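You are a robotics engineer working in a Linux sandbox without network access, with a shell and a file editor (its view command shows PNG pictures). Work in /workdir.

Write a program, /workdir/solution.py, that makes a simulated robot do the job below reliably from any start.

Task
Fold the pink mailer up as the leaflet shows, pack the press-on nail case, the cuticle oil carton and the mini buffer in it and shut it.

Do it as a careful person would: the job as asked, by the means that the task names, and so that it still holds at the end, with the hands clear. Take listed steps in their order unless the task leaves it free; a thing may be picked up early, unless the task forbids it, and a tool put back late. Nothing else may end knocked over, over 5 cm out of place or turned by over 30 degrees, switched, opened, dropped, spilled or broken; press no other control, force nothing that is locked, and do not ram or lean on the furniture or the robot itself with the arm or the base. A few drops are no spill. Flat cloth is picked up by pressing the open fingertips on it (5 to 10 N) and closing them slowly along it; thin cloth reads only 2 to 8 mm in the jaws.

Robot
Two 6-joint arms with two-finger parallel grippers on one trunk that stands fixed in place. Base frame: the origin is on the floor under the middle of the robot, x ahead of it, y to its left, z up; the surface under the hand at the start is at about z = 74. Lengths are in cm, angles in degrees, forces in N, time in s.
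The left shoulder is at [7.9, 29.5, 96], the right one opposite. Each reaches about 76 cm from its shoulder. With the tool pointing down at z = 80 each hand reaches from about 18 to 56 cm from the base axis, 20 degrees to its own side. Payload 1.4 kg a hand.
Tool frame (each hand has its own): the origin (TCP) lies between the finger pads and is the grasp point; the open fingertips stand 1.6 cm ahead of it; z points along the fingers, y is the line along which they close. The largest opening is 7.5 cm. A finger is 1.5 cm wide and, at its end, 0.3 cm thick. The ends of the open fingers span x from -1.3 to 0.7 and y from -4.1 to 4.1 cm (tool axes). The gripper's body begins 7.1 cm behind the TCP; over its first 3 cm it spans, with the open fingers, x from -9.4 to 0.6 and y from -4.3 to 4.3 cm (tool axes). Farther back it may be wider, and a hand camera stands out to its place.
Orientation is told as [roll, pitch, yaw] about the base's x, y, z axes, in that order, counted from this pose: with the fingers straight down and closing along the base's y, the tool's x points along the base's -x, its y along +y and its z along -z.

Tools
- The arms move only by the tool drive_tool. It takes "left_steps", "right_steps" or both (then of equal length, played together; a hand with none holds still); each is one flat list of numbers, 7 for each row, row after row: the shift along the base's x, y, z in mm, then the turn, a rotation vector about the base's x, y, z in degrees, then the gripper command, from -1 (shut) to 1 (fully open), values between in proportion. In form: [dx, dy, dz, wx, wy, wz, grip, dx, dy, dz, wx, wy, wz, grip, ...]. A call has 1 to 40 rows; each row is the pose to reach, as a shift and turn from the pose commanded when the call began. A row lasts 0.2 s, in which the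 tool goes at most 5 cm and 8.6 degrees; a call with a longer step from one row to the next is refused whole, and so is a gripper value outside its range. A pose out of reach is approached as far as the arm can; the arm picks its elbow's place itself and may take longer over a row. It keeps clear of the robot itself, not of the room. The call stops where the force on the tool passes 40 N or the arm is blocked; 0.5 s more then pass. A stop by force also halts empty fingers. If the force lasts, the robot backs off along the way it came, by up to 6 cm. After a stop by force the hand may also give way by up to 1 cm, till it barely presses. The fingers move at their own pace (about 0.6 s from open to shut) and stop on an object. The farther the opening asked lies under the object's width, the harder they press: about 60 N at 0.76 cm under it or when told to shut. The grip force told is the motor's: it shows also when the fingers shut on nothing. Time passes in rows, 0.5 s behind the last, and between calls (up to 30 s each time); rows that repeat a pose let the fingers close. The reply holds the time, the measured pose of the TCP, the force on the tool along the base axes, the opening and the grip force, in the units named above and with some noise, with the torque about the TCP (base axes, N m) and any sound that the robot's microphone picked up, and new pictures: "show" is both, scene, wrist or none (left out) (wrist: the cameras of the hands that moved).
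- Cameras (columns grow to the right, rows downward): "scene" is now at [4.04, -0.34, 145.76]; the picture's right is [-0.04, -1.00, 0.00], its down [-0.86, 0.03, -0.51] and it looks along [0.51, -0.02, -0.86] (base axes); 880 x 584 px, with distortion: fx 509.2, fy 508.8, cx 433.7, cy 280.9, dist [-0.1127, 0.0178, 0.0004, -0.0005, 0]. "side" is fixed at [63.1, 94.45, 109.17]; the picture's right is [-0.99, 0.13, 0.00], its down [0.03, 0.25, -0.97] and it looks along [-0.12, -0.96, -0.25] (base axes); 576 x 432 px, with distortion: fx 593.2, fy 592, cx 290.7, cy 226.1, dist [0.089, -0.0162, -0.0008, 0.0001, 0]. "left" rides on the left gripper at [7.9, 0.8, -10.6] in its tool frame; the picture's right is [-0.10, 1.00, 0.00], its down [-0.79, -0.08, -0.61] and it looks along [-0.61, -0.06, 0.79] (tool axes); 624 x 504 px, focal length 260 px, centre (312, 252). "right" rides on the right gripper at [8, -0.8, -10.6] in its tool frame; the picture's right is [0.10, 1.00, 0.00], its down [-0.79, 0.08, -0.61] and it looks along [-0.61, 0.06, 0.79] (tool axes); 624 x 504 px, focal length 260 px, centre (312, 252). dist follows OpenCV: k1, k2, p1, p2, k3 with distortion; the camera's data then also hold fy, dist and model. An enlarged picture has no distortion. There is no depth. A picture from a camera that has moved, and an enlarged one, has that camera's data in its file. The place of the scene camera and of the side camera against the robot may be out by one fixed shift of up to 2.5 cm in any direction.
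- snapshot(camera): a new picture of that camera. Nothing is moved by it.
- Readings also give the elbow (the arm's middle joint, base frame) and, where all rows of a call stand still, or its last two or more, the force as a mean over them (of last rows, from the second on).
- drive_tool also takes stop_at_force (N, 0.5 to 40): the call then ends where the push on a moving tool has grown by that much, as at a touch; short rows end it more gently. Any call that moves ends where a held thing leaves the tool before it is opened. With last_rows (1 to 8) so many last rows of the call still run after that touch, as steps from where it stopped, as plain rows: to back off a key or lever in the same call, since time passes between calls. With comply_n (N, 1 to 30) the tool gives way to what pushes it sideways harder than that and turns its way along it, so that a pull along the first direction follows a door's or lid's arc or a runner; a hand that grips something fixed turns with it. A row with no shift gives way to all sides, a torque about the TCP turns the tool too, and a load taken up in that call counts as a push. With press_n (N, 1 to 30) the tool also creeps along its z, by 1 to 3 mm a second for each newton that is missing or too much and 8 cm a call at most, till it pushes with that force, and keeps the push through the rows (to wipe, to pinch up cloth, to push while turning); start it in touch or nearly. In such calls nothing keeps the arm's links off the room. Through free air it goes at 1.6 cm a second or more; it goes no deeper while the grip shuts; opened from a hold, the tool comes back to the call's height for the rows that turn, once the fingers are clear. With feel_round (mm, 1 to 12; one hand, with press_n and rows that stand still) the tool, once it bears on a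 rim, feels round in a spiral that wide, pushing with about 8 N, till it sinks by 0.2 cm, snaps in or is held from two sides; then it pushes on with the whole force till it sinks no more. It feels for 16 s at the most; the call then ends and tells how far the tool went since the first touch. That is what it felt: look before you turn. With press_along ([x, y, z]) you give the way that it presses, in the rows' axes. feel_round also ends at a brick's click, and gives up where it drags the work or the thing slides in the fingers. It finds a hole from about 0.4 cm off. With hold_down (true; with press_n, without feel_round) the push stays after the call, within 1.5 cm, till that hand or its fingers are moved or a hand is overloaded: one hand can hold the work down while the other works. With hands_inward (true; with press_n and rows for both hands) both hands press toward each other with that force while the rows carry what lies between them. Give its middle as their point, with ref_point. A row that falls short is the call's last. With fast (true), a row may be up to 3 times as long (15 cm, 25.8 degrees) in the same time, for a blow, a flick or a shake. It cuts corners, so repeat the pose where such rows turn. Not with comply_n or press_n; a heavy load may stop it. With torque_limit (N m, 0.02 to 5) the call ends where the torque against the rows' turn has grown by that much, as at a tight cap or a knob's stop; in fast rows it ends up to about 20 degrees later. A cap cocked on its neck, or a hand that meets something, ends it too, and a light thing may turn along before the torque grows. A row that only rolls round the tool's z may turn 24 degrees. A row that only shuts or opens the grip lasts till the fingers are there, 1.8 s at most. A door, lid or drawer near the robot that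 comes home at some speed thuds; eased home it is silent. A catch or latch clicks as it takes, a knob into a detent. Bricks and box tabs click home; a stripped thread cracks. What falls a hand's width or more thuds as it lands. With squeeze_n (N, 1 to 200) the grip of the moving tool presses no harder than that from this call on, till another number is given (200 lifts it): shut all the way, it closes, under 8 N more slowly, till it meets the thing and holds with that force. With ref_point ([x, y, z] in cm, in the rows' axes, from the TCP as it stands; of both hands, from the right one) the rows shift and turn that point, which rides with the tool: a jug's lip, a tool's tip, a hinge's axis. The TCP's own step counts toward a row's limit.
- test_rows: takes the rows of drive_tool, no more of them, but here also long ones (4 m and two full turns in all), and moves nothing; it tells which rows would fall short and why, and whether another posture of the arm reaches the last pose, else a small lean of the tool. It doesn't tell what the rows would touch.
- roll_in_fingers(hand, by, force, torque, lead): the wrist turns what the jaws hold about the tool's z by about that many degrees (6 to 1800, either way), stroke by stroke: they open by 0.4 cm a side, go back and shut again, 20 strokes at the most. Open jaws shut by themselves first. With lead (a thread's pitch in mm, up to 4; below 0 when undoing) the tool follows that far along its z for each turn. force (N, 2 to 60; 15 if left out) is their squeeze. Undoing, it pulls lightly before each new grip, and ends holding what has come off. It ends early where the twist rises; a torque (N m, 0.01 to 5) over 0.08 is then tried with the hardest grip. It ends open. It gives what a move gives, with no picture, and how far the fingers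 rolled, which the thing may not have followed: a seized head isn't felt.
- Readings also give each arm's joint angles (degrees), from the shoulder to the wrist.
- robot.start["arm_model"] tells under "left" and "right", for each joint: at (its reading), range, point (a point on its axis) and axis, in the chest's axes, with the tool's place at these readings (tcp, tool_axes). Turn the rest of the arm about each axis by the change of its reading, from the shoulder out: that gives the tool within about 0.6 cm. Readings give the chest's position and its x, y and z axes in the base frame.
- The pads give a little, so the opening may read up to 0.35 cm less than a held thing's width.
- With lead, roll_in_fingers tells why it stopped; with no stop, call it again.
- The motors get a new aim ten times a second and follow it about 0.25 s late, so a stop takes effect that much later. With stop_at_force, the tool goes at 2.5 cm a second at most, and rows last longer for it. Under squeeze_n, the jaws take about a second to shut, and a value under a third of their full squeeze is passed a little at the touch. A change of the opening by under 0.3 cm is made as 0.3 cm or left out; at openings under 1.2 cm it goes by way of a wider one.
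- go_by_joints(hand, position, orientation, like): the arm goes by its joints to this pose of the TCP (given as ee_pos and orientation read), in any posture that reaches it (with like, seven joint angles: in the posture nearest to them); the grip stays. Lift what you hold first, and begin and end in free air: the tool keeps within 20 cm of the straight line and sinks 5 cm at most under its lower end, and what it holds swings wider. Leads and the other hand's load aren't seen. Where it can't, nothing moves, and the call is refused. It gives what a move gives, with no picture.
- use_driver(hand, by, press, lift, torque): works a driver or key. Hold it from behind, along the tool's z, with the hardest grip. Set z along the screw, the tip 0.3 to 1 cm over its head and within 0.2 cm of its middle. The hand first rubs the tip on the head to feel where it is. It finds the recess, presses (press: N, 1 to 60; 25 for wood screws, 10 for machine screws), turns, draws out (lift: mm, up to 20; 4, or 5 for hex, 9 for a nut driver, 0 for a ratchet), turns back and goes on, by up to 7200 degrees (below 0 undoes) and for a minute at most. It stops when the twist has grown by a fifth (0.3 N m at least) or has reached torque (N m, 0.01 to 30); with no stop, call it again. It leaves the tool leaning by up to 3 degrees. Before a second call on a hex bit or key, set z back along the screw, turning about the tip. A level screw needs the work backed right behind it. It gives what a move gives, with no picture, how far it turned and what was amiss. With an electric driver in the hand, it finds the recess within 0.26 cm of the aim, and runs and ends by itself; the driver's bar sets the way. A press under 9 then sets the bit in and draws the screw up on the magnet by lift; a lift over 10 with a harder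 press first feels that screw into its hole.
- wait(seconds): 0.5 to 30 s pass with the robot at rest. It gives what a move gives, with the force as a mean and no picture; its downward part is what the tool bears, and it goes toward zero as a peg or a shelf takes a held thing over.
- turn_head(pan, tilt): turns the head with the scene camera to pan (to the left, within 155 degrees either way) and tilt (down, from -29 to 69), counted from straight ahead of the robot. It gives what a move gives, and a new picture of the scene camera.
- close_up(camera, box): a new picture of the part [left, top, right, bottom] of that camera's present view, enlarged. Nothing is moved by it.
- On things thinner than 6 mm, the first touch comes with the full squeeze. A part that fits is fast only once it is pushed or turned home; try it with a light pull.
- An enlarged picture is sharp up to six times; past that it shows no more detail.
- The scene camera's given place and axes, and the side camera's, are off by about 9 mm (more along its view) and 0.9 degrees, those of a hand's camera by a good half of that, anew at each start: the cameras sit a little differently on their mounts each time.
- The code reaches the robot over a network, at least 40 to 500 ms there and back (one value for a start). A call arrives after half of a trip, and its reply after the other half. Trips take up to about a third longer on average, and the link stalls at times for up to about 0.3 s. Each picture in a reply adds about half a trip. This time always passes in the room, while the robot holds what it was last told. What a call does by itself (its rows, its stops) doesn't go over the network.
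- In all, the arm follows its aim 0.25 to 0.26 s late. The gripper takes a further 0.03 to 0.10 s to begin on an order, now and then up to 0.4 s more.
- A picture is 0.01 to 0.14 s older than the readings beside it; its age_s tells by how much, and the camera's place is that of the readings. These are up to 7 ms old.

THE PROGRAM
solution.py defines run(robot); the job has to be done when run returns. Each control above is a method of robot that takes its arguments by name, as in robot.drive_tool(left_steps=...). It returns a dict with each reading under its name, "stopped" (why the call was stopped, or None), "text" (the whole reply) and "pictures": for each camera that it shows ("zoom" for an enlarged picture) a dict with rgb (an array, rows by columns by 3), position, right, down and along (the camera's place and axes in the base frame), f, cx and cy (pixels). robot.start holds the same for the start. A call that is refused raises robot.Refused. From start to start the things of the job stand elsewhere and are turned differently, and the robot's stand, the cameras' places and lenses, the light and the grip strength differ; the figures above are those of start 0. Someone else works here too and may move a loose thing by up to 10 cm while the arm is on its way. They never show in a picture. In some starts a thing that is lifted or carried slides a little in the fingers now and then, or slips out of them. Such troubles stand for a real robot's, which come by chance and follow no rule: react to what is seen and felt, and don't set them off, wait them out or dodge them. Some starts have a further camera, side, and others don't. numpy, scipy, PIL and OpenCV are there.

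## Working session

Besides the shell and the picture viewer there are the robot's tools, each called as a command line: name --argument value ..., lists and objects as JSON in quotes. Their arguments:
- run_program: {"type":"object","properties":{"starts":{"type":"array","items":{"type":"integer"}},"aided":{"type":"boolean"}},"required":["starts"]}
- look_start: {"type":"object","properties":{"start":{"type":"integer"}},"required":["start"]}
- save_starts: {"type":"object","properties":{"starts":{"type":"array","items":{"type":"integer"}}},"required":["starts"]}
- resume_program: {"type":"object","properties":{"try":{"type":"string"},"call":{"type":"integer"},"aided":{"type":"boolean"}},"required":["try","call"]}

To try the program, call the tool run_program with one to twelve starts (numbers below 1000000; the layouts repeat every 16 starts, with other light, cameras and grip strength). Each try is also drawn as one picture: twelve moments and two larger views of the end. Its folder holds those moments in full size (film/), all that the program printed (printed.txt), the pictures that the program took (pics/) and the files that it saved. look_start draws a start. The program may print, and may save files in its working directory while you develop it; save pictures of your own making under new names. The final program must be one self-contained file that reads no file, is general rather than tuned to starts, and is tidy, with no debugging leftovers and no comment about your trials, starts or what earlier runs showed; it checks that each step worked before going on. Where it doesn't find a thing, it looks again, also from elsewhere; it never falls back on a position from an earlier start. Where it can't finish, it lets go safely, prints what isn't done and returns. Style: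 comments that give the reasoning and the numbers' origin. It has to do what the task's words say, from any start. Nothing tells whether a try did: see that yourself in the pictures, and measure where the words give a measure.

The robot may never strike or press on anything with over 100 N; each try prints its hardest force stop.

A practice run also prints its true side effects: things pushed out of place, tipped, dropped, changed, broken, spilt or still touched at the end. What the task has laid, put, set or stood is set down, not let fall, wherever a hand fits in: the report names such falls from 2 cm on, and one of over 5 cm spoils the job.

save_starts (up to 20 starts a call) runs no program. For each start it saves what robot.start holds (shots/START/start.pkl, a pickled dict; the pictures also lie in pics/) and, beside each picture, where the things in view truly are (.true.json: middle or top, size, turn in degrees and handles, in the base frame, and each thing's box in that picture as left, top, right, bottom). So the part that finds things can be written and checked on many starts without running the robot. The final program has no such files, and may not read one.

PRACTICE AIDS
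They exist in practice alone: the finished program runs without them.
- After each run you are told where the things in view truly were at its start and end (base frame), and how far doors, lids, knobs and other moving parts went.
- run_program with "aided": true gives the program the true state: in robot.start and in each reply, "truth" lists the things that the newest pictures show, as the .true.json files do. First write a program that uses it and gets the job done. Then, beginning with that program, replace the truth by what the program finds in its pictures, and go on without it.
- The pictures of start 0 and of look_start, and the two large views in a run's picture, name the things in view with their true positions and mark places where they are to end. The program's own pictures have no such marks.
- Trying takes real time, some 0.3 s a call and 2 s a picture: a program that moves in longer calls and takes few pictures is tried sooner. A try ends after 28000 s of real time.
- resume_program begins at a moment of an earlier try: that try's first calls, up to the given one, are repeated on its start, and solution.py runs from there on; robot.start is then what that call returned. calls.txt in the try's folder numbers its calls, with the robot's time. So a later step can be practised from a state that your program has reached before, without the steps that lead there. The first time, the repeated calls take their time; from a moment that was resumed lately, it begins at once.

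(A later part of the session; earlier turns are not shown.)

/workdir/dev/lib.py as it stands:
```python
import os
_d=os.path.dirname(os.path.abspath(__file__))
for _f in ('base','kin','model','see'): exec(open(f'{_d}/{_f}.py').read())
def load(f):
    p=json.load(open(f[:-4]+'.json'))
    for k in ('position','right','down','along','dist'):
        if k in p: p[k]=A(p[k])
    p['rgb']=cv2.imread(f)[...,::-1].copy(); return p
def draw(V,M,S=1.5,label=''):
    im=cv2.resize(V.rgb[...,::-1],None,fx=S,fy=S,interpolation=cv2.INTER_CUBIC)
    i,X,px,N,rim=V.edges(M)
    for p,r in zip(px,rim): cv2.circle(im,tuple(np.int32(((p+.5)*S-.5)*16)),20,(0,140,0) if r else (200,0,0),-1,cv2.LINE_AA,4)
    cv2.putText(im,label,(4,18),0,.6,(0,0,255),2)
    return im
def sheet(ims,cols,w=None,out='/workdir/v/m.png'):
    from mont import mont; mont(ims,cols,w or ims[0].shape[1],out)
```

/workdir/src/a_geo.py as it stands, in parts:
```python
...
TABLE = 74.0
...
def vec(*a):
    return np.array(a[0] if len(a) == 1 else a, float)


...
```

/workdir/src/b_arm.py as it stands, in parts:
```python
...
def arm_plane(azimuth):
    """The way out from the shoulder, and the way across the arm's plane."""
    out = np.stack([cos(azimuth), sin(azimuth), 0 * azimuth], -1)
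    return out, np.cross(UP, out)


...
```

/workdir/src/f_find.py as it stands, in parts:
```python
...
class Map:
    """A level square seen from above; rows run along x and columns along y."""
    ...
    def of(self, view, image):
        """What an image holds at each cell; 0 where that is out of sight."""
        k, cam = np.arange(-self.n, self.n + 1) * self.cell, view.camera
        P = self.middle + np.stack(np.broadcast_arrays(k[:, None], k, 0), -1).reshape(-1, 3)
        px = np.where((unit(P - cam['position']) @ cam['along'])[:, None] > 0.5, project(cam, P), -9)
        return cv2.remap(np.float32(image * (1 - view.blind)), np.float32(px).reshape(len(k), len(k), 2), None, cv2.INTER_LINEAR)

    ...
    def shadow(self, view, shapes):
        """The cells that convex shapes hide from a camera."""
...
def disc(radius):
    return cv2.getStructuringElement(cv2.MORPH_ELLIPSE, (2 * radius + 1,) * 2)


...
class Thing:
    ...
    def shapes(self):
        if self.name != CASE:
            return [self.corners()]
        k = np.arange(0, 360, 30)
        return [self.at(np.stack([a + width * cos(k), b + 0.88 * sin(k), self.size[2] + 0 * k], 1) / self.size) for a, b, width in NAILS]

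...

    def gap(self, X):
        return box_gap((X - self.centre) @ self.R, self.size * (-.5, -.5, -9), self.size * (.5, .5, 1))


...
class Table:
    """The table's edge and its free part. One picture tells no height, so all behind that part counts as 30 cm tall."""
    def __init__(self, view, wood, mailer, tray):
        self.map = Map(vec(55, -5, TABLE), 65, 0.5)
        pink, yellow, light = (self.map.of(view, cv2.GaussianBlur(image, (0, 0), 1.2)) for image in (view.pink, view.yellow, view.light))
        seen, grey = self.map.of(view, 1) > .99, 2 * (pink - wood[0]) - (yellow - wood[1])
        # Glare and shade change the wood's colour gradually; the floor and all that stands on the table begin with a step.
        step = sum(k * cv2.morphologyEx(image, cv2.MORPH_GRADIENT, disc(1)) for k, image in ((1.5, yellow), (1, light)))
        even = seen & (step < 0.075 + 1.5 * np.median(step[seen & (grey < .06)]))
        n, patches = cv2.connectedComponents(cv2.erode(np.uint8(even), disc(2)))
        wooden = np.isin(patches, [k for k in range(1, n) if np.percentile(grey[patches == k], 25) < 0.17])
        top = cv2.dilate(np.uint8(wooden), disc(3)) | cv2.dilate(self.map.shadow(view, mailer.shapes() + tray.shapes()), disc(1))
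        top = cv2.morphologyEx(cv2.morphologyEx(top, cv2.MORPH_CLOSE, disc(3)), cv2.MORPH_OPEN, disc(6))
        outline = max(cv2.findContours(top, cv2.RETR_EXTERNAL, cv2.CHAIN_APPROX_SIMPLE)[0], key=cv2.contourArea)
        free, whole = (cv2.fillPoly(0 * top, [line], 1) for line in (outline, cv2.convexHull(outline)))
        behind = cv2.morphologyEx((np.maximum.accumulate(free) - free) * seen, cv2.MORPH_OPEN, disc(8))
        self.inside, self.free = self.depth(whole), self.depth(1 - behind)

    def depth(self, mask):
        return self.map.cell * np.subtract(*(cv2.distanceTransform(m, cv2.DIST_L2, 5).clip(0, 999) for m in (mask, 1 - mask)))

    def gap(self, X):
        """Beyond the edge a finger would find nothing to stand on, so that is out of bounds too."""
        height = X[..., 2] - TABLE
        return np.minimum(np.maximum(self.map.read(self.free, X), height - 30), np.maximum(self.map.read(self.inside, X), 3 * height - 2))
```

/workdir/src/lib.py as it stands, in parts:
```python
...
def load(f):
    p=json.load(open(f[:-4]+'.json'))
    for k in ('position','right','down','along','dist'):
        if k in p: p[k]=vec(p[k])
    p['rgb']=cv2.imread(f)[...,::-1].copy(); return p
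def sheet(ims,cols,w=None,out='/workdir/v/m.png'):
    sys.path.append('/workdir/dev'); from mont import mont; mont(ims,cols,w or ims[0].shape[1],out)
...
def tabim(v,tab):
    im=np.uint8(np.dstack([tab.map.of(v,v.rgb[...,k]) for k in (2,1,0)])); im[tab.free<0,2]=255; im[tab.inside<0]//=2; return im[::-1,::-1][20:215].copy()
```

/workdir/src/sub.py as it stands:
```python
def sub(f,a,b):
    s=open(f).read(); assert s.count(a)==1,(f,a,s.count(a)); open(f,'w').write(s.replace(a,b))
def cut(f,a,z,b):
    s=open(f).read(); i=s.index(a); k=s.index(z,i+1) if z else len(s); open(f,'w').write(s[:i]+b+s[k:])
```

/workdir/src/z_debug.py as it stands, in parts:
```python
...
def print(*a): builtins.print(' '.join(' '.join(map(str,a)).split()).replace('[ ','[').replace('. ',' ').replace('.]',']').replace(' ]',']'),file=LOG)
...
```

```bash
cd /workdir; cat src/k_pack.py src/l_job.py src/z_debug.py
```

```text
# ---------------------------------------------------------------- packing

GOODS = (CASE, CARTON, BUFFER)
# Place and turn in the mailer, or their mirror image. They leave room for the fingers, the tuck flap and the wings.
PLACES = {CASE: (-2.8, 1.9, 0), CARTON: (-2, -2.9, 0), BUFFER: (5.4, 1.3, 90)}
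SOFT_GRIP = 6


class Packer(Folder):
    """Moving the goods from the tray into the mailer."""

    tray_home = None

    def find_goods(self):
        """Survey the table, and find each of the goods closely."""
        self.survey()
        view = self.head_view(gaze=self.gaze)
        for name in GOODS:
            thing, view = self.search(Thing(name, self.space.things[TRAY].centre + TRAY_FLOOR * UP, 0), view)
            self.space.things[name] = find(self.head_view(thing.centre + 10 * vec(list(product((-1, 1), (-1, 1), (0,))))), self.wood, thing, 2)[0]

    def is_packed(self, name):
        if name not in self.space.things:
            return False
        u, v, _ = self.mailer.local(self.space.things[name].corners()).T
        return np.abs(u).max() < 9.2 and -5.3 < v.min() and v.max() < 6.6

    def look_at(self, name, thing, radius):
        """Put a hand's pose right by where its camera shows a thing."""
        hand, view = self.hands[name], self.hand_view(name)
        seen, score = find(view, wood_colour(view), thing, radius, 12)
        if score > 0.2:
            turn = rot(UP, np.clip(thing.yaw - seen.yaw, -8, 8))
            hand.shift, hand.turn = hand.shift + thing.centre - view.pivot - turn @ (seen.centre - view.pivot), turn @ hand.turn
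        return score > 0.2

    def drag_tray(self, goal):
        """Fingertips pull the tray by its floor, as nearly from ahead of its middle as they can, so that it keeps its turn."""
        tray = self.space.things[TRAY]
        spots, heading = vec(list(product((-5, -2.5, 0, 2.5, 5), np.arange(-8, 8.1, 4 / 3)))), (unit(goal - tray.centre) @ tray.R)[:2]
        spots = spots[np.argsort(np.abs(spots @ (-heading[1], heading[0])) - 0.3 * spots @ heading)[:22]]
        plan = self.prepare([press_on(spots, 10, [tray.moved(p, tray.yaw) for p in np.linspace(tray.centre, goal, 3)], tray)], [])
        if not self.look_at(plan.hand, tray, 3):
            raise Failed('the tray is not where it was')
        steps = plan.steps(self.mailer)
        self.touch_down(plan.hand, *steps[1:3])
        self.rig.move(plan.hand, steps[3:], stride=1.2)
        self.held = plan
        self.find_goods()

    def can_pick(self, thing):
        plan = choose(self.space, self.mailer, [pick_and_put(thing)], [])
        return plan and plan.room > 0.8

    def fetch_tray(self, name):
        """Draw the tray no farther than brings one of the goods well within reach."""
        things, table = self.space.things, self.space.table
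        tray, thing = things[TRAY], things[name]
        self.tray_home = tray.centre if self.tray_home is None else self.tray_home

        def cost(shift):
            X = np.concatenate([tray.underside() + k * shift for k in (0.5, 1)])
            room = min(table.map.read(table.free, X).min(), table.map.read(table.inside, X).min() + 1, *[self.mailer.gap(panel, X + UP).min() - 5 for panel in PANELS])
            reach = min(norm((thing.centre + shift - foot)[:2]) for foot in FOOT.values())
            return norm(shift) + 4 * max(reach - 49, 0) + 20 * max(1 - room, 0)
        shift = min(vec(list(product(range(-30, 11, 2), range(-20, 21, 2), (0,)))), key=cost)
        if norm(shift) < 2:
            raise Failed(f'no hand gets at the {name}')
        self.drag_tray(tray.centre + shift)

    def goals_for(self, name):
        u, v, yaw = PLACES[name]
        sides = [np.sign(self.mailer.local(self.space.things[CASE].centre)[0] * PLACES[CASE][0])] if name != CASE else (1, -1)
        return [(side * u, v, yaw + half) for side in sides for half in (0, 180)]

    def pick(self, plan, thing):
        rig, hand, steps = self.rig, self.hands[plan.hand], plan.steps(self.mailer)
        if not self.look_at(hand.name, thing, 3):
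            raise Failed(f'the {thing.name} is not where it was')
        rig.move(hand.name, steps[1:2], stride=1.5)
        self.look_at(hand.name, thing, 1.2)
        rig.move(hand.name, steps[1:2])
        rig.settle(hand.name, steps[1])
        rig.move(hand.name, [steps[2]._replace(push=-4 * UP)], stride=0.4)
        if self.feel(hand.name, thing.centre[2], 1.0) < -1.3:
            raise Failed(f'a finger came down on the {thing.name}')
        rig.go(hand.name, steps[3].p)
        rig.go(hand.name, jaws=0, squeeze_n=SOFT_GRIP, rest=4)
        if np.abs(hand.opening - thing.size[1:]).min() > 0.7:
            raise Failed(f'the jaws missed the {thing.name}')
        p, R = hand.pose
        self.space.things.pop(thing.name, None)
        self.space.loads[hand.name] = (thing.underside() - p) @ R
        rig.go(hand.name, p + 2.8 * UP, stride=0.8)

    def put(self, plan, thing):
        rig, hand, steps = self.rig, self.hands[plan.hand], plan.steps(self.mailer)
        # It stays low until it is beside the mailer, so that it would not fall far.
        beside = self.mailer.at(19 * np.sign(self.mailer.local(hand.pose[0])[0]), -1, steps[5].p[2] - TABLE)
        if self.space.room(hand.name, beside[None], steps[4].R[None], hand.opening, self.mailer)[0] > 1:
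            self.travel(hand.name, beside, steps[4].R)
        self.travel(hand.name, steps[4].p, steps[4].R)
        self.look(hand.name)
        rig.go(hand.name, steps[4].p, steps[4].R)
        rig.go(hand.name, steps[5].p, stride=0.8)
        rig.settle(hand.name, steps[5], within=0.15)
        rig.go(hand.name, hand.aim[0] - 3 * UP, push=-2.5 * UP, stride=0.4)
        p, R = hand.pose
        if p[2] > steps[6].p[2] + 2.3:
            raise Failed(f'the {thing.name} caught on a wall')
        rig.go(hand.name, jaws=hand.opening + 1.0, push=-1.5 * UP, rest=2)
        self.space.loads = {}
        rig.go(hand.name, p + 8 * UP, stride=1)

    def pack(self, name):
        if name not in self.space.things:
            self.find_goods()
        if self.is_packed(name):
            return
        if not self.can_pick(self.space.things[name]) and self.space.things[TRAY].gap(self.space.things[name].centre) < 0:
            self.fetch_tray(name)
        thing = self.space.things[name]
        way = pick_and_put(thing, self.goals_for(name))
        self.stand(FOR_PACKING, [({}, [way], [])])
        plan = self.prepare([way], [])
        self.pick(plan, thing)
        self.put(plan, thing)
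        self.find_goods()


# ---------------------------------------------------------------- the job

# The arms are short and their wrists turn little, so each stage has its own best place and turn for the base (x, y, yaw).
FOR_WING = {'R': (36, -12, -135), 'L': (32, -11, -88)}
FOR_WALLS, FOR_SIDES, FOR_PACKING, FOR_LID = (38, -12, -135), (38, -14, -90), (37, -9, -90), (37, -7, -158)
UPRIGHT_WING = 78
EARS = ('fearR', 'fearL', 'bearR', 'bearL')
SIDE_HOLDS = {'L': [AT_EAR['R']], 'R': [AT_SIDE['L']]}


def wall_creases(side):
    return [name + side for name in ('outer', 'top', 'inner')]


def wing_works(side):
    name = 'wing' + side
    return [({name: 0}, [flip_up(name, 10)], [ON_LID[side]]), ({name: 19}, [sweep_over(name, 168, 10.6, 19)], [ON_LID[side]])]


def side_works(side):
    ears = dict.fromkeys(EARS, 85)
    return [(ears, [roll_over(side)], SIDE_HOLDS[side]), ({**ears, **dict.fromkeys(wall_creases(side), 90)}, [press_top(side, 14)], [])]


FRONT_WORKS = [({'back': 78, 'lid': -55}, ways, holds) for ways, holds in (([sweep_over('front', 150, 19, 0)], [BY_FRONT]), ([rock_back()], []))]


class Job(Packer):
    """The steps of the leaflet. The wings are bent first, because they are the only handles that the flat blank has."""

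    def __init__(self, robot):
        super().__init__(robot)
        self.clicks, self.presses = dict.fromkeys(SIGN, 0), dict.fromkeys(SIGN, 0)
        self.flips = dict.fromkeys(SIGN, 0)

    def raise_wing(self):
        """The blank can't be turned before it has a handle, so the wing that has more room comes first."""
        def task(side):
            return (*FOR_WING[side][:2], FOR_WING[side][2] if handles(self.mailer) else self.mailer.yaw), wing_works(side)
        sides = [side for side in SIGN if self.mailer.angle['wing' + side] <= UPRIGHT_WING]
        side = sides[0] if len(sides) == 1 else max(sides, key=lambda side: best_stand(self.space, self.mailer, *task(side))[0] + 0.2 * (side == 'L'))
        name = 'wing' + side
        self.stand(*task(side))
        for _ in range(2):
            if self.mailer.angle[name] < 7:
                self.flips[side] += 1
                self.flip(name, [ON_LID[side]], (8, 10, 13, 15)[self.flips[side] % 4])
        if self.mailer.angle[name] >= 7:
            self.sweep(sweep_over(name, 168, 10.6, self.mailer.angle[name]), name, [ON_LID[side]])

    def raise_back(self):
        self.stand(FOR_WALLS, [({}, Z_FOLDS, [BY_BACK])] + FRONT_WORKS)
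        self.back_wall()
        self.survey(back=15, lid=15)

    def raise_front(self):
        self.stand(FOR_WALLS, FRONT_WORKS)
        self.sweep(sweep_over('front', 150, 19, self.mailer.angle['front']), 'front', [BY_FRONT])

    def turn_ear(self, name):
        self.stand(FOR_SIDES, [({}, [swing_in(ear, 150)], [AT_FRONT]) for ear in EARS[EARS.index(name):]] + side_works('L')[:name == EARS[0]])
        self.swing(name, 150)

    def wall_stands(self, side):
        outer, top, inner = (self.mailer.angle[name] for name in wall_creases(side))
        return outer > 78 and top + inner > 160

    def close_side(self, side):
        clicks = self.rig.clicks
        if not self.wall_stands(side):
            self.stand(FOR_SIDES, side_works(side))
            self.side_wall(side, SIDE_HOLDS[side])
        else:
            self.press_tabs(side, 14 + 5 * self.presses[side])
            self.presses[side] += 1
        self.clicks[side] += self.rig.clicks - clicks
        self.survey(**{'outer' + side: 14, 'inner' + side: 14})

    def fold_tuck(self):
        self.stand(FOR_LID, [({}, [BEND_TUCK], [AT_FRONT])] * (self.mailer.angle['tuck'] < 45) + [({'tuck': 55}, [hem('tuck')], [AT_FRONT])])
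        if self.mailer.angle['tuck'] < 45:
            self.bend_tuck()
        if self.mailer.angle['tuck'] >= 45:
            self.hem('tuck')

    def close_lid(self):
        if self.mailer.angle['tuck'] < 76:
            self.fold_tuck()
        self.stand(FOR_LID, [({}, [tuck_in()], [])])
        self.shut()
        self.mailer = self.mailer.but(lid=90, tuck=90)
        self.survey(lid=20, tuck=10)

    def steps(self):
        """Each step: its name, whether it is done, the work, and the creases that are in doubt when the work breaks off."""
        def bent(name, least):
            return lambda: self.mailer.angle[name] > least
        yield 'find the mailer', lambda: self.mailer is not None, self.survey, {}
        for some in (any, all):
            yield ('bend the wings', lambda some=some: some(self.mailer.angle['wing' + side] > UPRIGHT_WING for side in SIGN),
                   self.raise_wing, {'wingR': 26, 'wingL': 26})
        yield 'raise the back wall', bent('back', 62), self.raise_back, {'back': 20, 'lid': 20, 'wingR': 10}
        yield 'raise the front wall', bent('front', 68), self.raise_front, {'front': 26}
        for ear in EARS:
            yield 'turn the ears in', bent(ear, 68), partial(self.turn_ear, ear), {ear: 24}
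        for side in 'LR':
            yield ('roll the side walls in', lambda side=side: self.wall_stands(side) and (self.clicks[side] > 1 or self.presses[side] > 1),
                   partial(self.close_side, side), {'outer' + side: 14, 'inner' + side: 14})
        for name in GOODS:
            yield 'pack the ' + name, partial(self.is_packed, name), partial(self.pack, name), {}
        yield ('put the tray back', lambda: self.tray_home is None or norm(self.space.things[TRAY].centre - self.tray_home) < 2.5,
               lambda: self.drag_tray(self.tray_home), {})
        yield 'fold the tuck flap', bent('tuck', 80), self.fold_tuck, {'lid': 12, 'tuck': 25}
        yield 'shut the lid', bent('lid', 83), self.close_lid, {'lid': 25, 'tuck': 20}

    def recover(self, creases):
        for _ in range(3):
            try:
                self.back_off()
                self.survey(**creases)
                return
            except Failed as trouble:
                print(f'While getting clear: {trouble}.')

    def ensure(self, text, done, work, creases):
        """Work until a step is done; after any trouble, get clear and look at everything again."""
        for _ in range(7):
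            if done():
                return True
            try:
                work()
            except Failed as trouble:
                print(f'Trying to {text}: {trouble}.')
                self.recover(creases)
        return done()

    def do(self):
        steps = list(self.steps())
        for k, step in enumerate(steps):
            if not self.ensure(*step):
                self.recover({})
                print('Not done: ' + ', '.join(dict.fromkeys(text for text, *_ in steps[k:])) + '.')
                return
        print('The mailer is folded, packed and shut.')


def run(robot):
    Job(robot).do()
import pickle, time, zlib, base64, traceback, builtins
np.set_printoptions(precision=1, suppress=True, linewidth=200)
RESUME=None; STOP_AT=None; MAX_TRIES=7; WATCH=None
SHORT={'fw':'front','bw':'back','lfe':'fearL','rfe':'fearR','lbe':'bearL','rbe':'bearR','low':'outerL','row':'outerR','lwt':'topL','rwt':'topR','liw':'innerL','riw':'innerR','l':'lid','llw':'wingL','rlw':'wingR','tf':'tuck'}
LOG=open('log.txt','w',buffering=1)
def print(*a): builtins.print(' '.join(' '.join(map(str,a)).split()).replace('[ ','[').replace('. ',' ').replace('.]',']').replace(' ]',']'),file=LOG)
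class Spy:
    def __init__(s,robot):
        s._r=robot; s.n=0; s.T={}; s.start=robot.start; s.Refused=robot.Refused; s.take(robot.start); s.t=0
    def take(s,r):
        for t in r.get('truth',[]): s.T[t['name']]=t
        s.t=r.get('t',0) or s.__dict__.get('t',0)
    def __getattr__(s,k):
        f=getattr(s._r,k)
        def call(**kw):
            s.n+=1; r=f(**kw); s.take(r)
            ex=' / '.join(l for l in r['text'].split('\n') if not l.startswith(('t:','left_','right_','chest','head pan','left joints allow','right joints allow','picture','truth','stops so far')) and l.strip())
            if ex and k=='drive_tool': print(' >>',s.n,ex[:150])
            return r
        return call
def holds_table():
    return {**{k:v for k,v in globals().items() if isinstance(v,Way)},**{k+n:w for k,v in globals().items() if isinstance(v,dict) and k.isupper() for n,w in v.items() if isinstance(w,Way)}}
def enc(o):
    if isinstance(o,Way): return ('#way',[k for k,v in holds_table().items() if v is o][0])
    if type(o).__name__ in ('Hand','Space','Table','Map','Thing','Mailer','Plan'): return ('#obj',type(o).__name__,enc(o.__dict__))
    if isinstance(o,dict): return {k:enc(v) for k,v in o.items()}
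    if isinstance(o,np.ndarray) and o.size>9999: return ('#zero',o.shape) if o.ndim==3 else o.round(1).clip(-30,30)
    return o
def dec(o):
    if isinstance(o,dict): return {k:dec(v) for k,v in o.items()}
    if isinstance(o,tuple) and o and isinstance(o[0],str):
        if o[0]=='#way': return holds_table()[o[1]]
        if o[0]=='#zero': return np.zeros(o[1],np.uint8)
        if o[0]=='#obj': c=globals()[o[1]]; x=c.__new__(c); x.__dict__.update(dec(o[2])); return x
    return o
class Quit(Exception): pass
class J(Job):
    def __init__(s,robot):
        st=pickle.loads(zlib.decompress(base64.b64decode(RESUME))) if RESUME else None
        if st: robot.start.update({h+k:v for h in HANDS for k,v in (('_ee_pos',(30,0,90)),('_orientation',(0,0,0)),('_opening',0),('_ft_force',(0,0,0))) if h+k not in robot.start})
        s.spy=Spy(robot); super().__init__(s.spy); s.marks={}; s.old={}; s.t0=time.time(); s.k=0; s.k0=0
        if st:
            s.spy.n=st['n']; s.spy.T={**st['T'],**s.spy.T}; s.k0=st['k']; d=dec(st['job'])
            for h in HANDS: s.hands[h].__dict__.update(d['hands'][h].__dict__)
            s.space.__dict__.update(d['space'].__dict__); s.__dict__.update({k:v for k,v in d.items() if k not in ('hands','space')})
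            if s.mailer: s.old=dict(s.mailer.angle)
        f0=s.rig.follow
        def follow(name,steps,**kw):
            n=s.spy.n; M=f0(name,steps,**kw); k=[k for k in PANELS if abs(steps[0].mailer.angle[k]-steps[-1].mailer.angle[k])>1]
            if s.spy.T: s.rig.picture(name)
            print(f' {n}-{s.spy.n} follow',*[f'{c} {M.angle[c]:.0f}/{s.true().angle[c]:.0f}' for c in k],s.hands[name].force@M.R,s.changes()); return M
        s.rig.follow=follow; m0=s.rig.move; TR=open('trace.txt','w',buffering=1)
        def move(name,steps,*a,**kw):
            try: m0(name,steps,*a,**kw)
            finally:
                h,M=s.hands[name],s.mailer; ex=''
                if WATCH and WATCH(s,name): s.rig.picture(name); ex=s.changes()
                if M: builtins.print(' '.join(f"{s.spy.n} {name[0]} tip{M.local(h.pose[0]+TIP*h.pose[1][:,2])} lag{(h.aim[0]-h.pose[0])@M.R} {(rotvec(h.aim[1]@h.pose[1].T)@M.R).round()} push{(h.push@M.R).round()} F{(h.force@M.R).round()} o{h.opening} {ex}".split()).replace('[ ','[').replace('. ',' ').replace('.]',']').replace(' ]',']'),file=TR)
        s.rig.move=move
    def true(s):
        T=s.spy.T
        if not T: return s.mailer
        m=T['pink mailer']
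        return Mailer(m['centre'],m['yaw'],**{SHORT[''.join(w[0] for w in n.split()[2:])]:t['now'] for n,t in T.items() if 'now' in t and n.startswith('pink mailer')})
    def changes(s):
        M=s.true(); now={**M.angle,'x':M.centre[0]*3,'y':M.centre[1]*3,'yaw':M.yaw}; d={k:v for k,v in now.items() if abs(v-s.old.get(k,0))>2}; s.old.update(d); t=s.spy.T and s.spy.T['pink mailer']['tilt']
        return '{'+' '.join([f'{k}={v/3:.1f}' if k in 'xy' else f'{k}={v:.0f}' for k,v in d.items()]+[f'TILT {t}']*bool(t))+'}' if d or t else ''
    def errors(s,creases=()):
        T,M=s.true(),s.mailer; e=M.centre-T.centre
        return ' '.join([f'{k}~{M.angle[k]:.0f}/{T.angle[k]:.0f}' for k in PANELS if k in creases or abs(M.angle[k]-T.angle[k])>6]+[f'd{e[:2]}{wrap(M.yaw-T.yaw):.0f}',s.changes()])
    def draw(s,view,M,tag=''):
        im=view.rgb[...,::-1].copy(); im[view.blind>0]=im[view.blind>0]*.7
        i,X,px,N,rim=view.edges(M)
        for p,r in zip(px,rim): cv2.circle(im,tuple(np.int32(p*16)),20,(0,140,0) if r else (200,0,0),-1,cv2.LINE_AA,4)
        for t in s.space.things.values():
            if (unit(t.corners()-view.camera['position'])@view.camera['along']).min()>.3:
                for p in project(view.camera,t.corners()): cv2.circle(im,tuple(np.int32(p*16)),30,(0,0,255),-1,cv2.LINE_AA,4)
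        cv2.imwrite(f'fit{s.spy.n:04d}{tag}.jpg',im)
    def keep(s,view,tag):
        pickle.dump(dict(cam={k:v for k,v in view.given.items() if k!='rgb'},jpg=cv2.imencode('.jpg',view.rgb[...,::-1],[1,97])[1],blind=np.packbits(view.blind>0),pivot=view.pivot,turn=view.turn,shift=view.shift,
            M=enc(s.mailer),T=s.spy.T,wood=s.wood),open(f'view{s.spy.n:04d}{tag}.pkl','wb')); s.views[tag[0]=='h']=view; return view
    views={}
    def hand_view(s,name): return s.keep(super().hand_view(name),name[0])
    def head_view(s,*a,**k): return s.keep(super().head_view(*a,**k),'h')
    def seen(s,f,name,creases):
        h=s.hands[name]; a=h.shift
        try: getattr(super(),f)(name,**creases)
        finally:
            s.draw(s.views[0],s.mailer)
            if f=='measure': s.draw(s.views[1],s.mailer,'h')
            print(f' {s.spy.n} {f} {name[0]} by{norm(h.shift-a):.1f} {h.shift}{rotvec(h.turn).round()}',s.errors(creases))
    def look(s,name,**creases): s.seen('look',name,creases)
    def measure(s,name,**creases): s.seen('measure',name,creases)
    def take_stock(s,**creases):
        super().take_stock(**creases); s.draw(s.views[1],s.mailer,'h'); print(f' {s.spy.n} stock',s.errors(creases))
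    def find_goods(s):
        super().find_goods(); s.draw(s.views[1],s.mailer,'h'); T=s.spy.T
        print(f' {s.spy.n} goods',*[f"{n.split()[-1]}{s.mailer.local(t.centre)}{wrap(t.yaw-s.mailer.yaw,180):.0f}"+(f" e{t.centre+t.size*UP/2-T[n]['centre']}{wrap(t.yaw-T[n]['yaw'],180):.0f}" if n in T else '') for n,t in s.space.things.items()])
    def look_at(s,name,thing,radius):
        h=s.hands[name]; a=h.shift; r=super().look_at(name,thing,radius); print(f' {s.spy.n} look_at {r} by{norm(h.shift-a):.1f} {h.shift}{rotvec(h.turn).round()}'); return r
    def feel(s,name,level,most):
        e=super().feel(name,level,most); print(f' {s.spy.n} feel {e:.2f}'); return e
    def grip(s,plan,name):
        r=super().grip(plan,name); print(f' {s.spy.n} grip {name} {s.hands[plan.hand].opening}'); return r
    def plan(s,ways,holds):
        plan=super().plan(ways,holds); M=s.mailer
        def say(pl):
            R=M.R.T@pl.steps(M)[-1].R; return f'{pl.hand[0]} {pl.way.spot[pl.i]} z{R[:,2]} x{R[:,0]}'
        print(f'{s.spy.n} PLAN {plan.way.steps.__qualname__.split(".")[0]} {plan.room:.1f}',say(plan),'| '+say(plan.hold) if plan.hold else ''); return plan
    def ensure(s,text,done,work,creases):
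        s.k+=1; tries=[0]
        if s.k<s.k0: return True
        if STOP_AT and STOP_AT in text: s.mark(text); raise Quit
        def marked():
            s.mark(text); tries[0]+=1
            if tries[0]>MAX_TRIES: raise Quit
            work()
        return super().ensure(text,done,marked,creases)
    def mark(s,tag):
        job={k:v for k,v in s.__dict__.items() if k not in ('spy','rig','marks','old','t0','k','k0')}
        s.marks[s.spy.n]=base64.b64encode(zlib.compress(pickle.dumps(dict(n=s.spy.n,T=s.spy.T,k=s.k,job=enc(job)))))
        pickle.dump(s.marks,open('state.pkl','wb')); print(f'== {s.spy.n} {tag} ({time.time()-s.t0:.0f}s, t={s.spy.t:.0f})'); s.last=tag
def run(robot):
    j=J(robot)
    try: j.do()
    except Quit: pass
    except Exception: print('CRASH',traceback.format_exc()[-700:])
    builtins.print(open('log.txt').read().splitlines()[-1][-300:])
```

```bash
cd /workdir/src; export OMP_NUM_THREADS=1; cat > t.py <<'E'
from lib import *
D=pickle.load(open('/workdir/v/surveys.pkl','rb'))
ims=[]
for s,v,M,tray in D:
    if s in (0,5,6,8,11,9):
        t=Table(v,v.wood,M,tray); ims.append(tabim(v,t))
for s,v,M,tray in D:
    if s in (0,5,6,8,11,9):
        t=Table(v,v.wood,M,tray); ims.append(np.uint8(np.dstack([t.map.of(v,v.rgb[...,k]) for k in (2,1,0)]))[::-1,::-1][20:215].copy())
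sheet(ims,6)
E
python3 t.py
```

```text
(no output)
```

View /workdir/v/m.png

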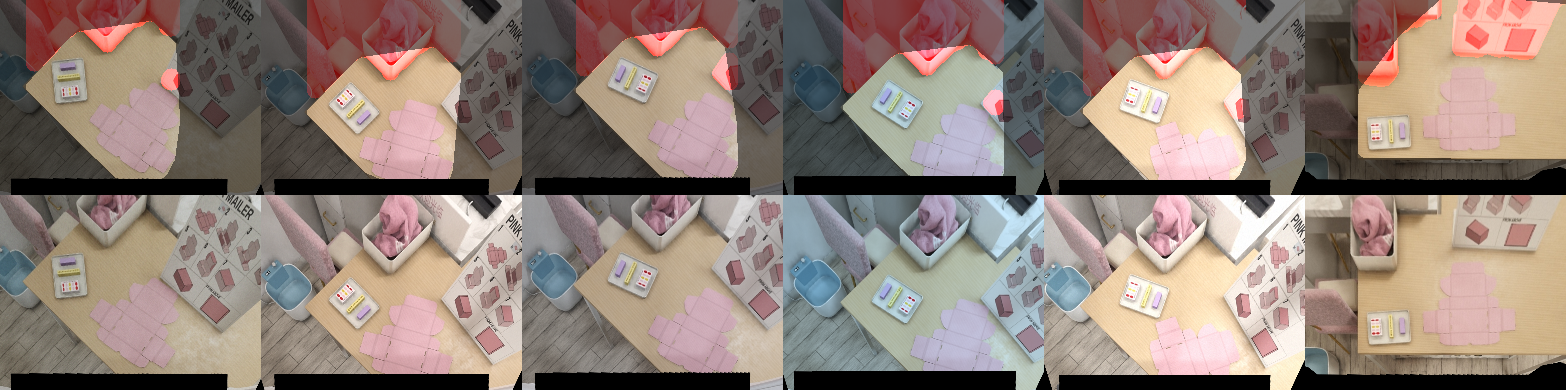

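```bash
cd /workdir/src; export OMP_NUM_THREADS=1; cat > t2.py <<'E'
from lib import *
D=pickle.load(open('/workdir/v/surveys.pkl','rb'))
A=[];B=[]
for s,v,M,tray in D:
    if s in (0,5,6,8,11,9):
        mp=Map(vec(55, -5, TABLE), 65, 0.5); wood=v.wood
        pink, yellow, light = (mp.of(v, cv2.GaussianBlur(image, (0, 0), 1.2)) for image in (v.pink, v.yellow, v.light))
        seen, grey = mp.of(v, 1) > .99, 2 * (pink - wood[0]) - (yellow - wood[1])
        step = sum(k * cv2.morphologyEx(image, cv2.MORPH_GRADIENT, disc(1)) for k, image in ((1.5, yellow), (1, light)))
        th=0.075 + 1.5 * np.median(step[seen & (grey < .06)]); print(s,th)
        f=lambda a,m: cv2.applyColorMap(np.uint8(np.clip(a/m,0,1)*255),cv2.COLORMAP_TURBO)[::-1,::-1][20:215].copy()
        A.append(f(step,2*th)); B.append(f(grey,.5))
sheet(A+B,6)
E
python3 t2.py
```

```text
0 0.13373233
5 0.14139487
6 0.118358694
8 0.12177533
11 0.13435534
9 0.11288993
```

View /workdir/v/m.png

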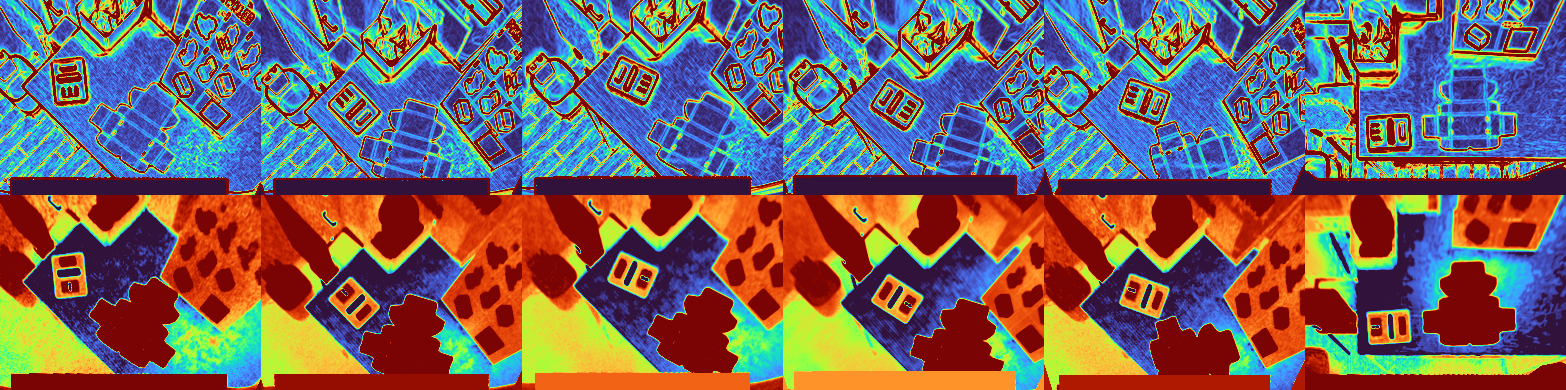

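```bash
cd /workdir/src; export OMP_NUM_THREADS=1; cat sub.py; python3 - <<'E'
from sub import *
cut('f_find.py','        n, patches = cv2.connectedComponents','    def depth(self','''        n, patches = cv2.connectedComponents(cv2.erode(np.uint8(even), disc(2)))
        wooden = cv2.dilate(np.uint8(np.isin(patches, [k for k in range(1, n) if np.percentile(grey[patches == k], 25) < 0.15])), disc(3))
        work = cv2.dilate(self.map.shadow(view, mailer.shapes() + tray.shapes()), disc(1))
        # An edge of the table is a line that has all the wood on one side and touches it over 20 cm.
        border, cells = self.outline(wooden | work)[:, 0, ::-1], np.moveaxis(np.indices(seen.shape), 0, -1)
        self.inside = np.full(seen.shape, 30.0)
        for normal in arm_plane(np.arange(0, 360, 0.5))[0][:, :2]:
            offset = (border @ normal).max()
            if (offset - border @ normal < 1.5)[work[tuple(border.T)] == 0].sum() * self.map.cell > 20:
                self.inside = np.minimum(self.inside, (offset - cells @ normal) * self.map.cell)
        free = cv2.fillPoly(0 * work, [self.outline(wooden | work | (seen & (grey < 0.32) & (self.inside > 0)))], 1)
        behind = cv2.morphologyEx((np.maximum.accumulate(free) - free) * seen, cv2.MORPH_OPEN, disc(8))
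        self.free = self.map.cell * np.subtract(*(cv2.distanceTransform(m, cv2.DIST_L2, 5).clip(0, 999) for m in (1 - behind, behind)))

    @staticmethod
    def outline(mask):
        mask = cv2.morphologyEx(cv2.morphologyEx(mask, cv2.MORPH_CLOSE, disc(3)), cv2.MORPH_OPEN, disc(3))
        return max(cv2.findContours(mask, cv2.RETR_EXTERNAL, cv2.CHAIN_APPROX_NONE)[0], key=cv2.contourArea)

''')
cut('f_find.py','    def depth(self','    def gap(self, X):\n        """Beyond','')
E
cat > t.py <<'E'
from lib import *
sheet([tabim(v,Table(v,v.wood,M,tray)) for s,v,M,tray in pickle.load(open('/workdir/v/surveys.pkl','rb'))],7)
E
python3 t.py
```

```text
def sub(f,a,b):
    s=open(f).read(); assert s.count(a)==1,(f,a,s.count(a)); open(f,'w').write(s.replace(a,b))
def cut(f,a,z,b):
    s=open(f).read(); i=s.index(a); k=s.index(z,i+1) if z else len(s); open(f,'w').write(s[:i]+b+s[k:])
```

View /workdir/v/m.png

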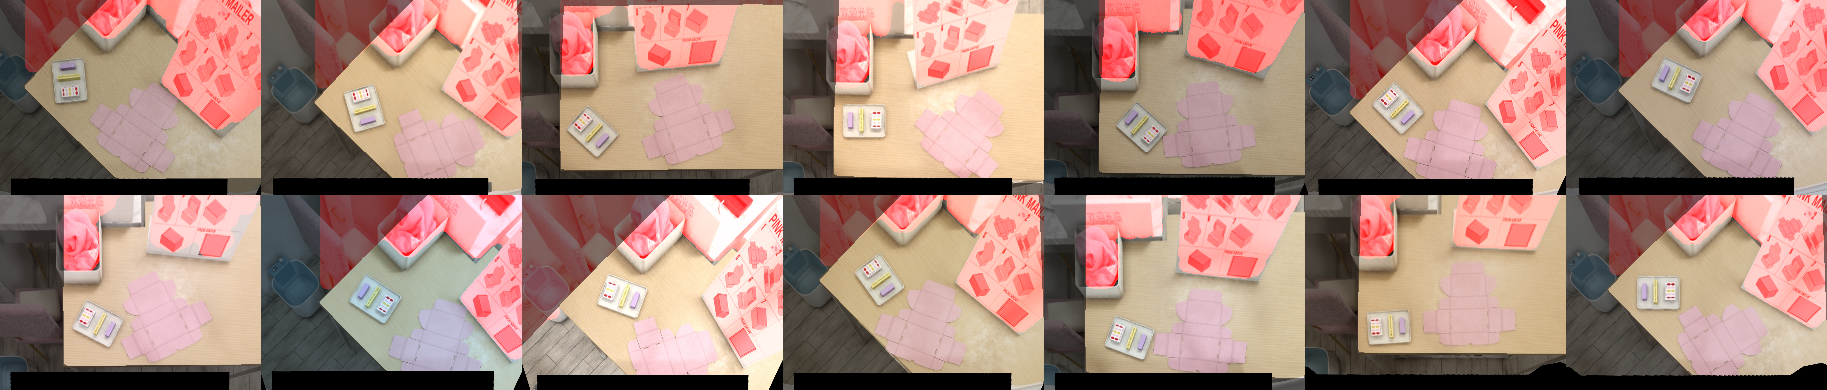

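```bash
cd /workdir/src; export OMP_NUM_THREADS=1; python3 - <<'E'
from sub import *
sub('f_find.py','''        free = cv2.fillPoly(0 * work, [self.outline(wooden | work | (seen & (grey < 0.32) & (self.inside > 0)))], 1)
''','''        glare = seen & (grey < 0.32) & (light > np.percentile(light[wooden > 0], 15)) & (self.inside > 0)
        free = cv2.fillPoly(0 * work, [self.outline(wooden | work | glare)], 1)
''')
sub('f_find.py','''            offset = (border @ normal).max()
            if (offset - border @ normal < 1.5)[work[tuple(border.T)] == 0].sum() * self.map.cell > 20:''','''            offset = np.percentile(border @ normal, 98)
            if (abs(offset - border @ normal) < 1.5)[work[tuple(border.T)] == 0].sum() * self.map.cell > 18:''')
sub('f_find.py','touches it over 20 cm','touches it over 18 cm')
E
python3 t.py
```

```text
(no output)
```

View /workdir/v/m.png

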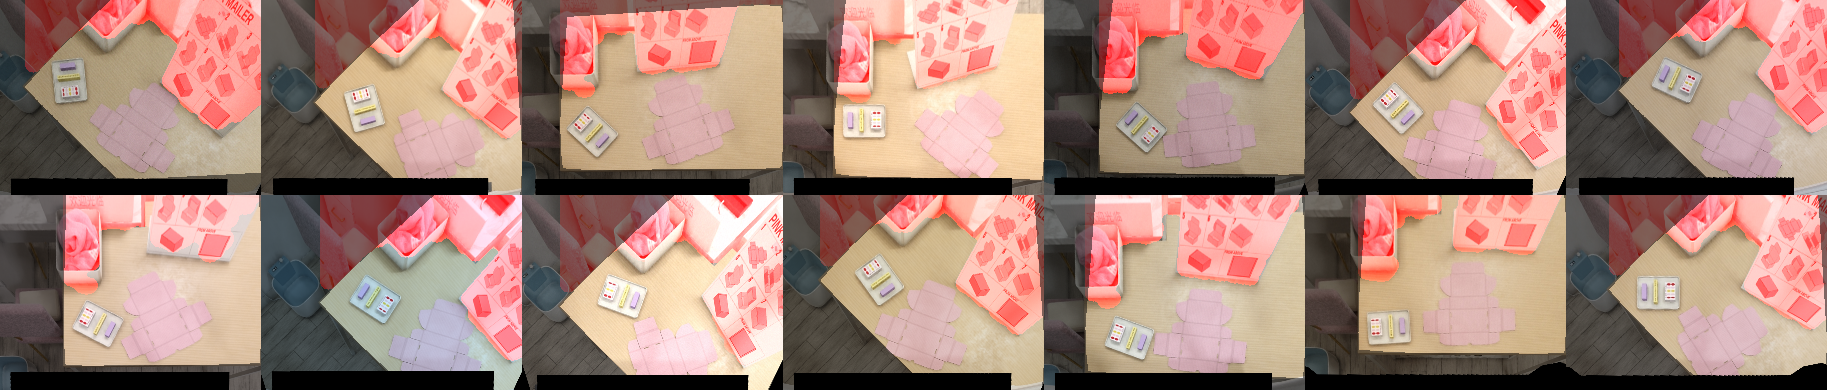

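```bash
cd /workdir/src; export OMP_NUM_THREADS=1; python3 - <<'E'
from sub import *
cut('f_find.py','        # An edge of the table is a line','        free = cv2.fillPoly','''        # An edge of the table is a line that has nearly all the wood on one side and runs along it for 18 cm.
        border, cells = self.outline(wooden | work)[:, 0, ::-1], np.moveaxis(np.indices(seen.shape), 0, -1)
        in_sight = cv2.erode(np.uint8(seen & (work == 0)), disc(4))[tuple(border.T)]
        self.inside = np.full(seen.shape, 30.0)
        for normal in arm_plane(np.arange(0, 360, 0.5))[0][:, :2]:
            offset = np.percentile(border @ normal, 98)
            if in_sight[abs(offset - border @ normal) < 1.5].sum() * self.map.cell > 18:
                self.inside = np.minimum(self.inside, (offset + 1 - cells @ normal) * self.map.cell)
        glare = seen & (grey < np.where(light > np.percentile(light[wooden > 0], 15), 0.32, 0.1)) & (self.inside > 0)
''')
E
python3 t.py
```

```text
(no output)
```

View /workdir/v/m.png

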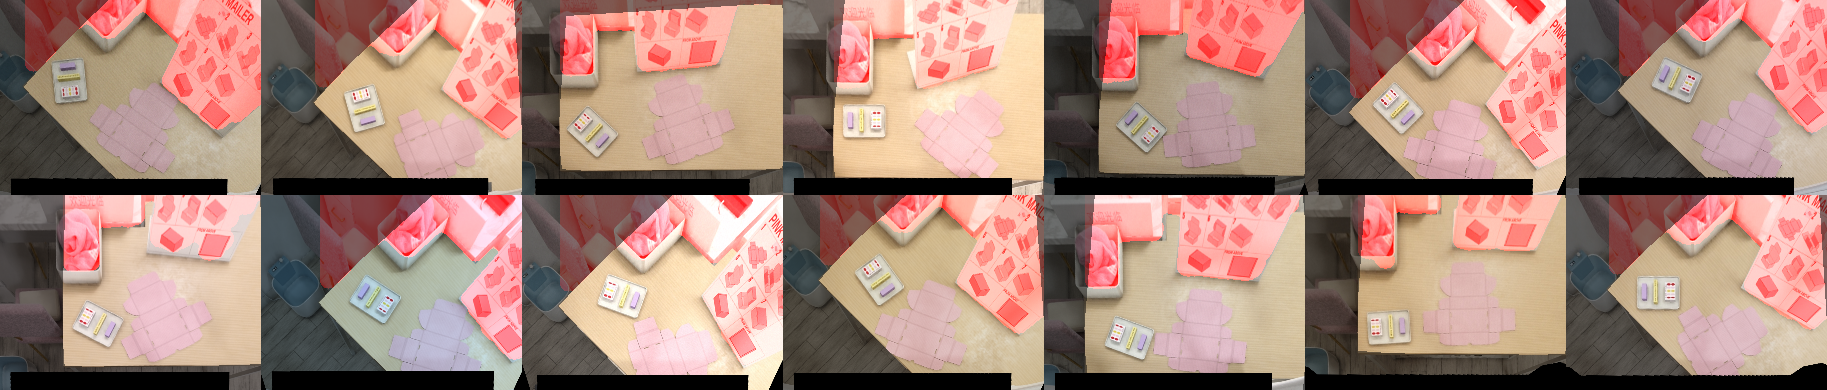

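```bash
cd /workdir/runs; cut -c1-170 108_start13/log.txt | head -90; grep -n "==" 103_start2/log.txt 107_start2/log.txt
```

```text
== 0 find the mailer (0s, t=0)
3 stock d[-1.9 -0.1]-0 {x=34.6 y=-12.1 yaw=-148}
== 3 bend the wings (9s, t=8)
3 PLAN flip_up 2.5 r [14 19] z[-0.1 -0 -1] x[-0 -1 0] | l [-5 10] z[0 0.4 -0.9] x[1 -0 0]
5 look l by1.9 [-1.8 0.6 -0.2][1 0 3] d[-1.9 -0.1]-0
10 look r by2.1 [-2 0.5 0.4][2 2 2] d[-1.9 -0.1]-0
12 look r by0.1 [-2.1 0.5 0.4][2 3 2] d[-1.9 -0.1]-0
19 measure r by0.4 [-2.1 0.7 0.1][1 2 2] wingR~19/20 d[-2 -0.1]-1 {wingR=20}
19 PLAN sweep_over 2.5 r [14 19] z[-0.1 -0.3 -1] x[0 -1 0.3] | l [-5 10] z[0 0.4 -0.9] x[1 -0 0]
21 look r by0.5 [-1.7 0.7 0.4][2 1 2] wingR~20/20 d[-2 -0.1]-1
25-34 follow wingR 168/172 [6.1 -4.4 4.6] {wingR=172}
39 measure r by0.9 [-2.5 0.2 0.3][2 0 1] wingR~89/89 d[-1.9 -0.1]-1 {wingR=89}
== 39 bend the wings (137s, t=68)
43 look r by0.8 [-3 0.2 -0.4][2 -0 2] wingR~87/89 d[-1.9 -0.1]-1
46 grip wingR 0.22
52 stock d[0.3 -0.6]-0 {x=31.9 yaw=-89}
54 look r by1.1 [-0.2 -1.1 0.2][0 2 2] wingR~85/88 d[0.3 -0.6]-0
57 grip wingR 0.22
63 stock d[0.3 -0.4]-1 {wingR=87 y=-11.1}
65 look r by1.0 [-0.2 -1 0.2][-0 2 2] wingR~84/87 d[0.3 -0.4]-1
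69 grip wingR 0.22
75 stock d[0.2 -0.4]-1 {wingR=84}
75 PLAN flip_up 2.5 l [-14 19] z[0.1 0.4 -0.9] x[0 -0.9 -0.4] | r [5 10] z[0 0.2 -1] x[-0.5 -0.9 -0.2]
77 look r by0.9 [0.1 -0.8 -0.1][-1 2 2] d[0.2 -0.4]-1
82 look l by0.8 [0.3 -0.5 0][0 0 4] d[0.2 -0.4]-1
84 look l by0.4 [0 -0.6 0.3][0 2 4] d[0.2 -0.4]-1
>> 87 left hand out of reach, approached as far as the arm can: row 32 (row 32: the arm would meet the other arm; short by 0.3 cm and 0.0 degrees)
Trying to bend the wings: the left hand fell short: the arm would meet the other arm.
103 stock wingR~84/84 wingL~0/0 d[0.3 -0.2]0
== 103 bend the wings (409s, t=227)
105 look r by0.7 [-0.1 -0.7 0.1][0 2 2] wingR~82/84 d[0.3 -0.2]0
107 grip wingR 0.22
113 stock d[0.3 -0.2]-0
115 look r by0.7 [-0.1 -0.6 0.1][0 2 2] wingR~80/82 d[0.3 -0.2]-0
119 grip wingR 0.22
125 stock d[0.2 -0]-0 {wingR=81}
127 look r by0.6 [-0.1 -0.6 0.1][0 2 2] wingR~78/81 d[0.2 -0]-0
131 grip wingR 0.22
137 stock d[0.3 -0]-1 {wingR=78}
139 look r by0.5 [-0.1 -0.5 0.1][0 2 2] wingR~76/78 d[0.3 -0]-1
142 grip wingR 0.22
148 stock d[0.2 0]-0
148 PLAN flip_up 1.8 l [-14 19] z[0.1 0.4 -0.9] x[0 -0.9 -0.4] | r [5 10] z[-0.1 0.1 -1] x[-0.5 -0.9 -0]
150 look r by0.6 [0.1 -0.5 -0.1][-1 2 2] d[0.2 0]-0
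155 look l by0.3 [0.2 -0.2 0.1][0 1 4] d[0.2 0]-0
157 look l by0.2 [0.1 -0.3 0.1][0 1 4] d[0.2 0]-0
164 measure l by0.3 [0.1 -0.3 -0.2][0 1 4] wingL~35/36 d[0.3 -0]-0 {wingL=36}
164 PLAN sweep_over 2.0 l [-14 19] z[0.2 0.3 -0.9] x[0.4 -0.9 -0.2] | r [5 10] z[-0.1 0.1 -1] x[-0.5 -0.9 -0]
166 look l by0.5 [0.4 -0.3 -0.3][1 4 4] wingL~35/36 d[0.3 -0]-0
170-178 follow wingL 168/172 [-7.8 -8.9 4.3] {wingL=172}
183 measure l by0.6 [0.3 0.3 -0.3][-0 1 4] wingL~90/90 d[0.3 0]-0 {wingL=90}
== 183 bend the wings (709s, t=397)
103_start2/log.txt:1:== 0 find the mailer (0s, t=0)
103_start2/log.txt:3:== 3 bend the wings (15s, t=13)
103_start2/log.txt:17:== 64 bend the wings (304s, t=158)
103_start2/log.txt:30:== 116 raise the back wall (540s, t=273)
103_start2/log.txt:37:== 151 raise the back wall (726s, t=358)
103_start2/log.txt:44:== 184 raise the back wall (897s, t=439)
103_start2/log.txt:52:== 216 raise the back wall (1056s, t=516)
107_start2/log.txt:1:== 116 raise the back wall (0s, t=0)
107_start2/log.txt:18:== 176 raise the front wall (362s, t=421)
107_start2/log.txt:23:== 185 raise the front wall (440s, t=452)
107_start2/log.txt:26:== 187 raise the front wall (451s, t=452)
```

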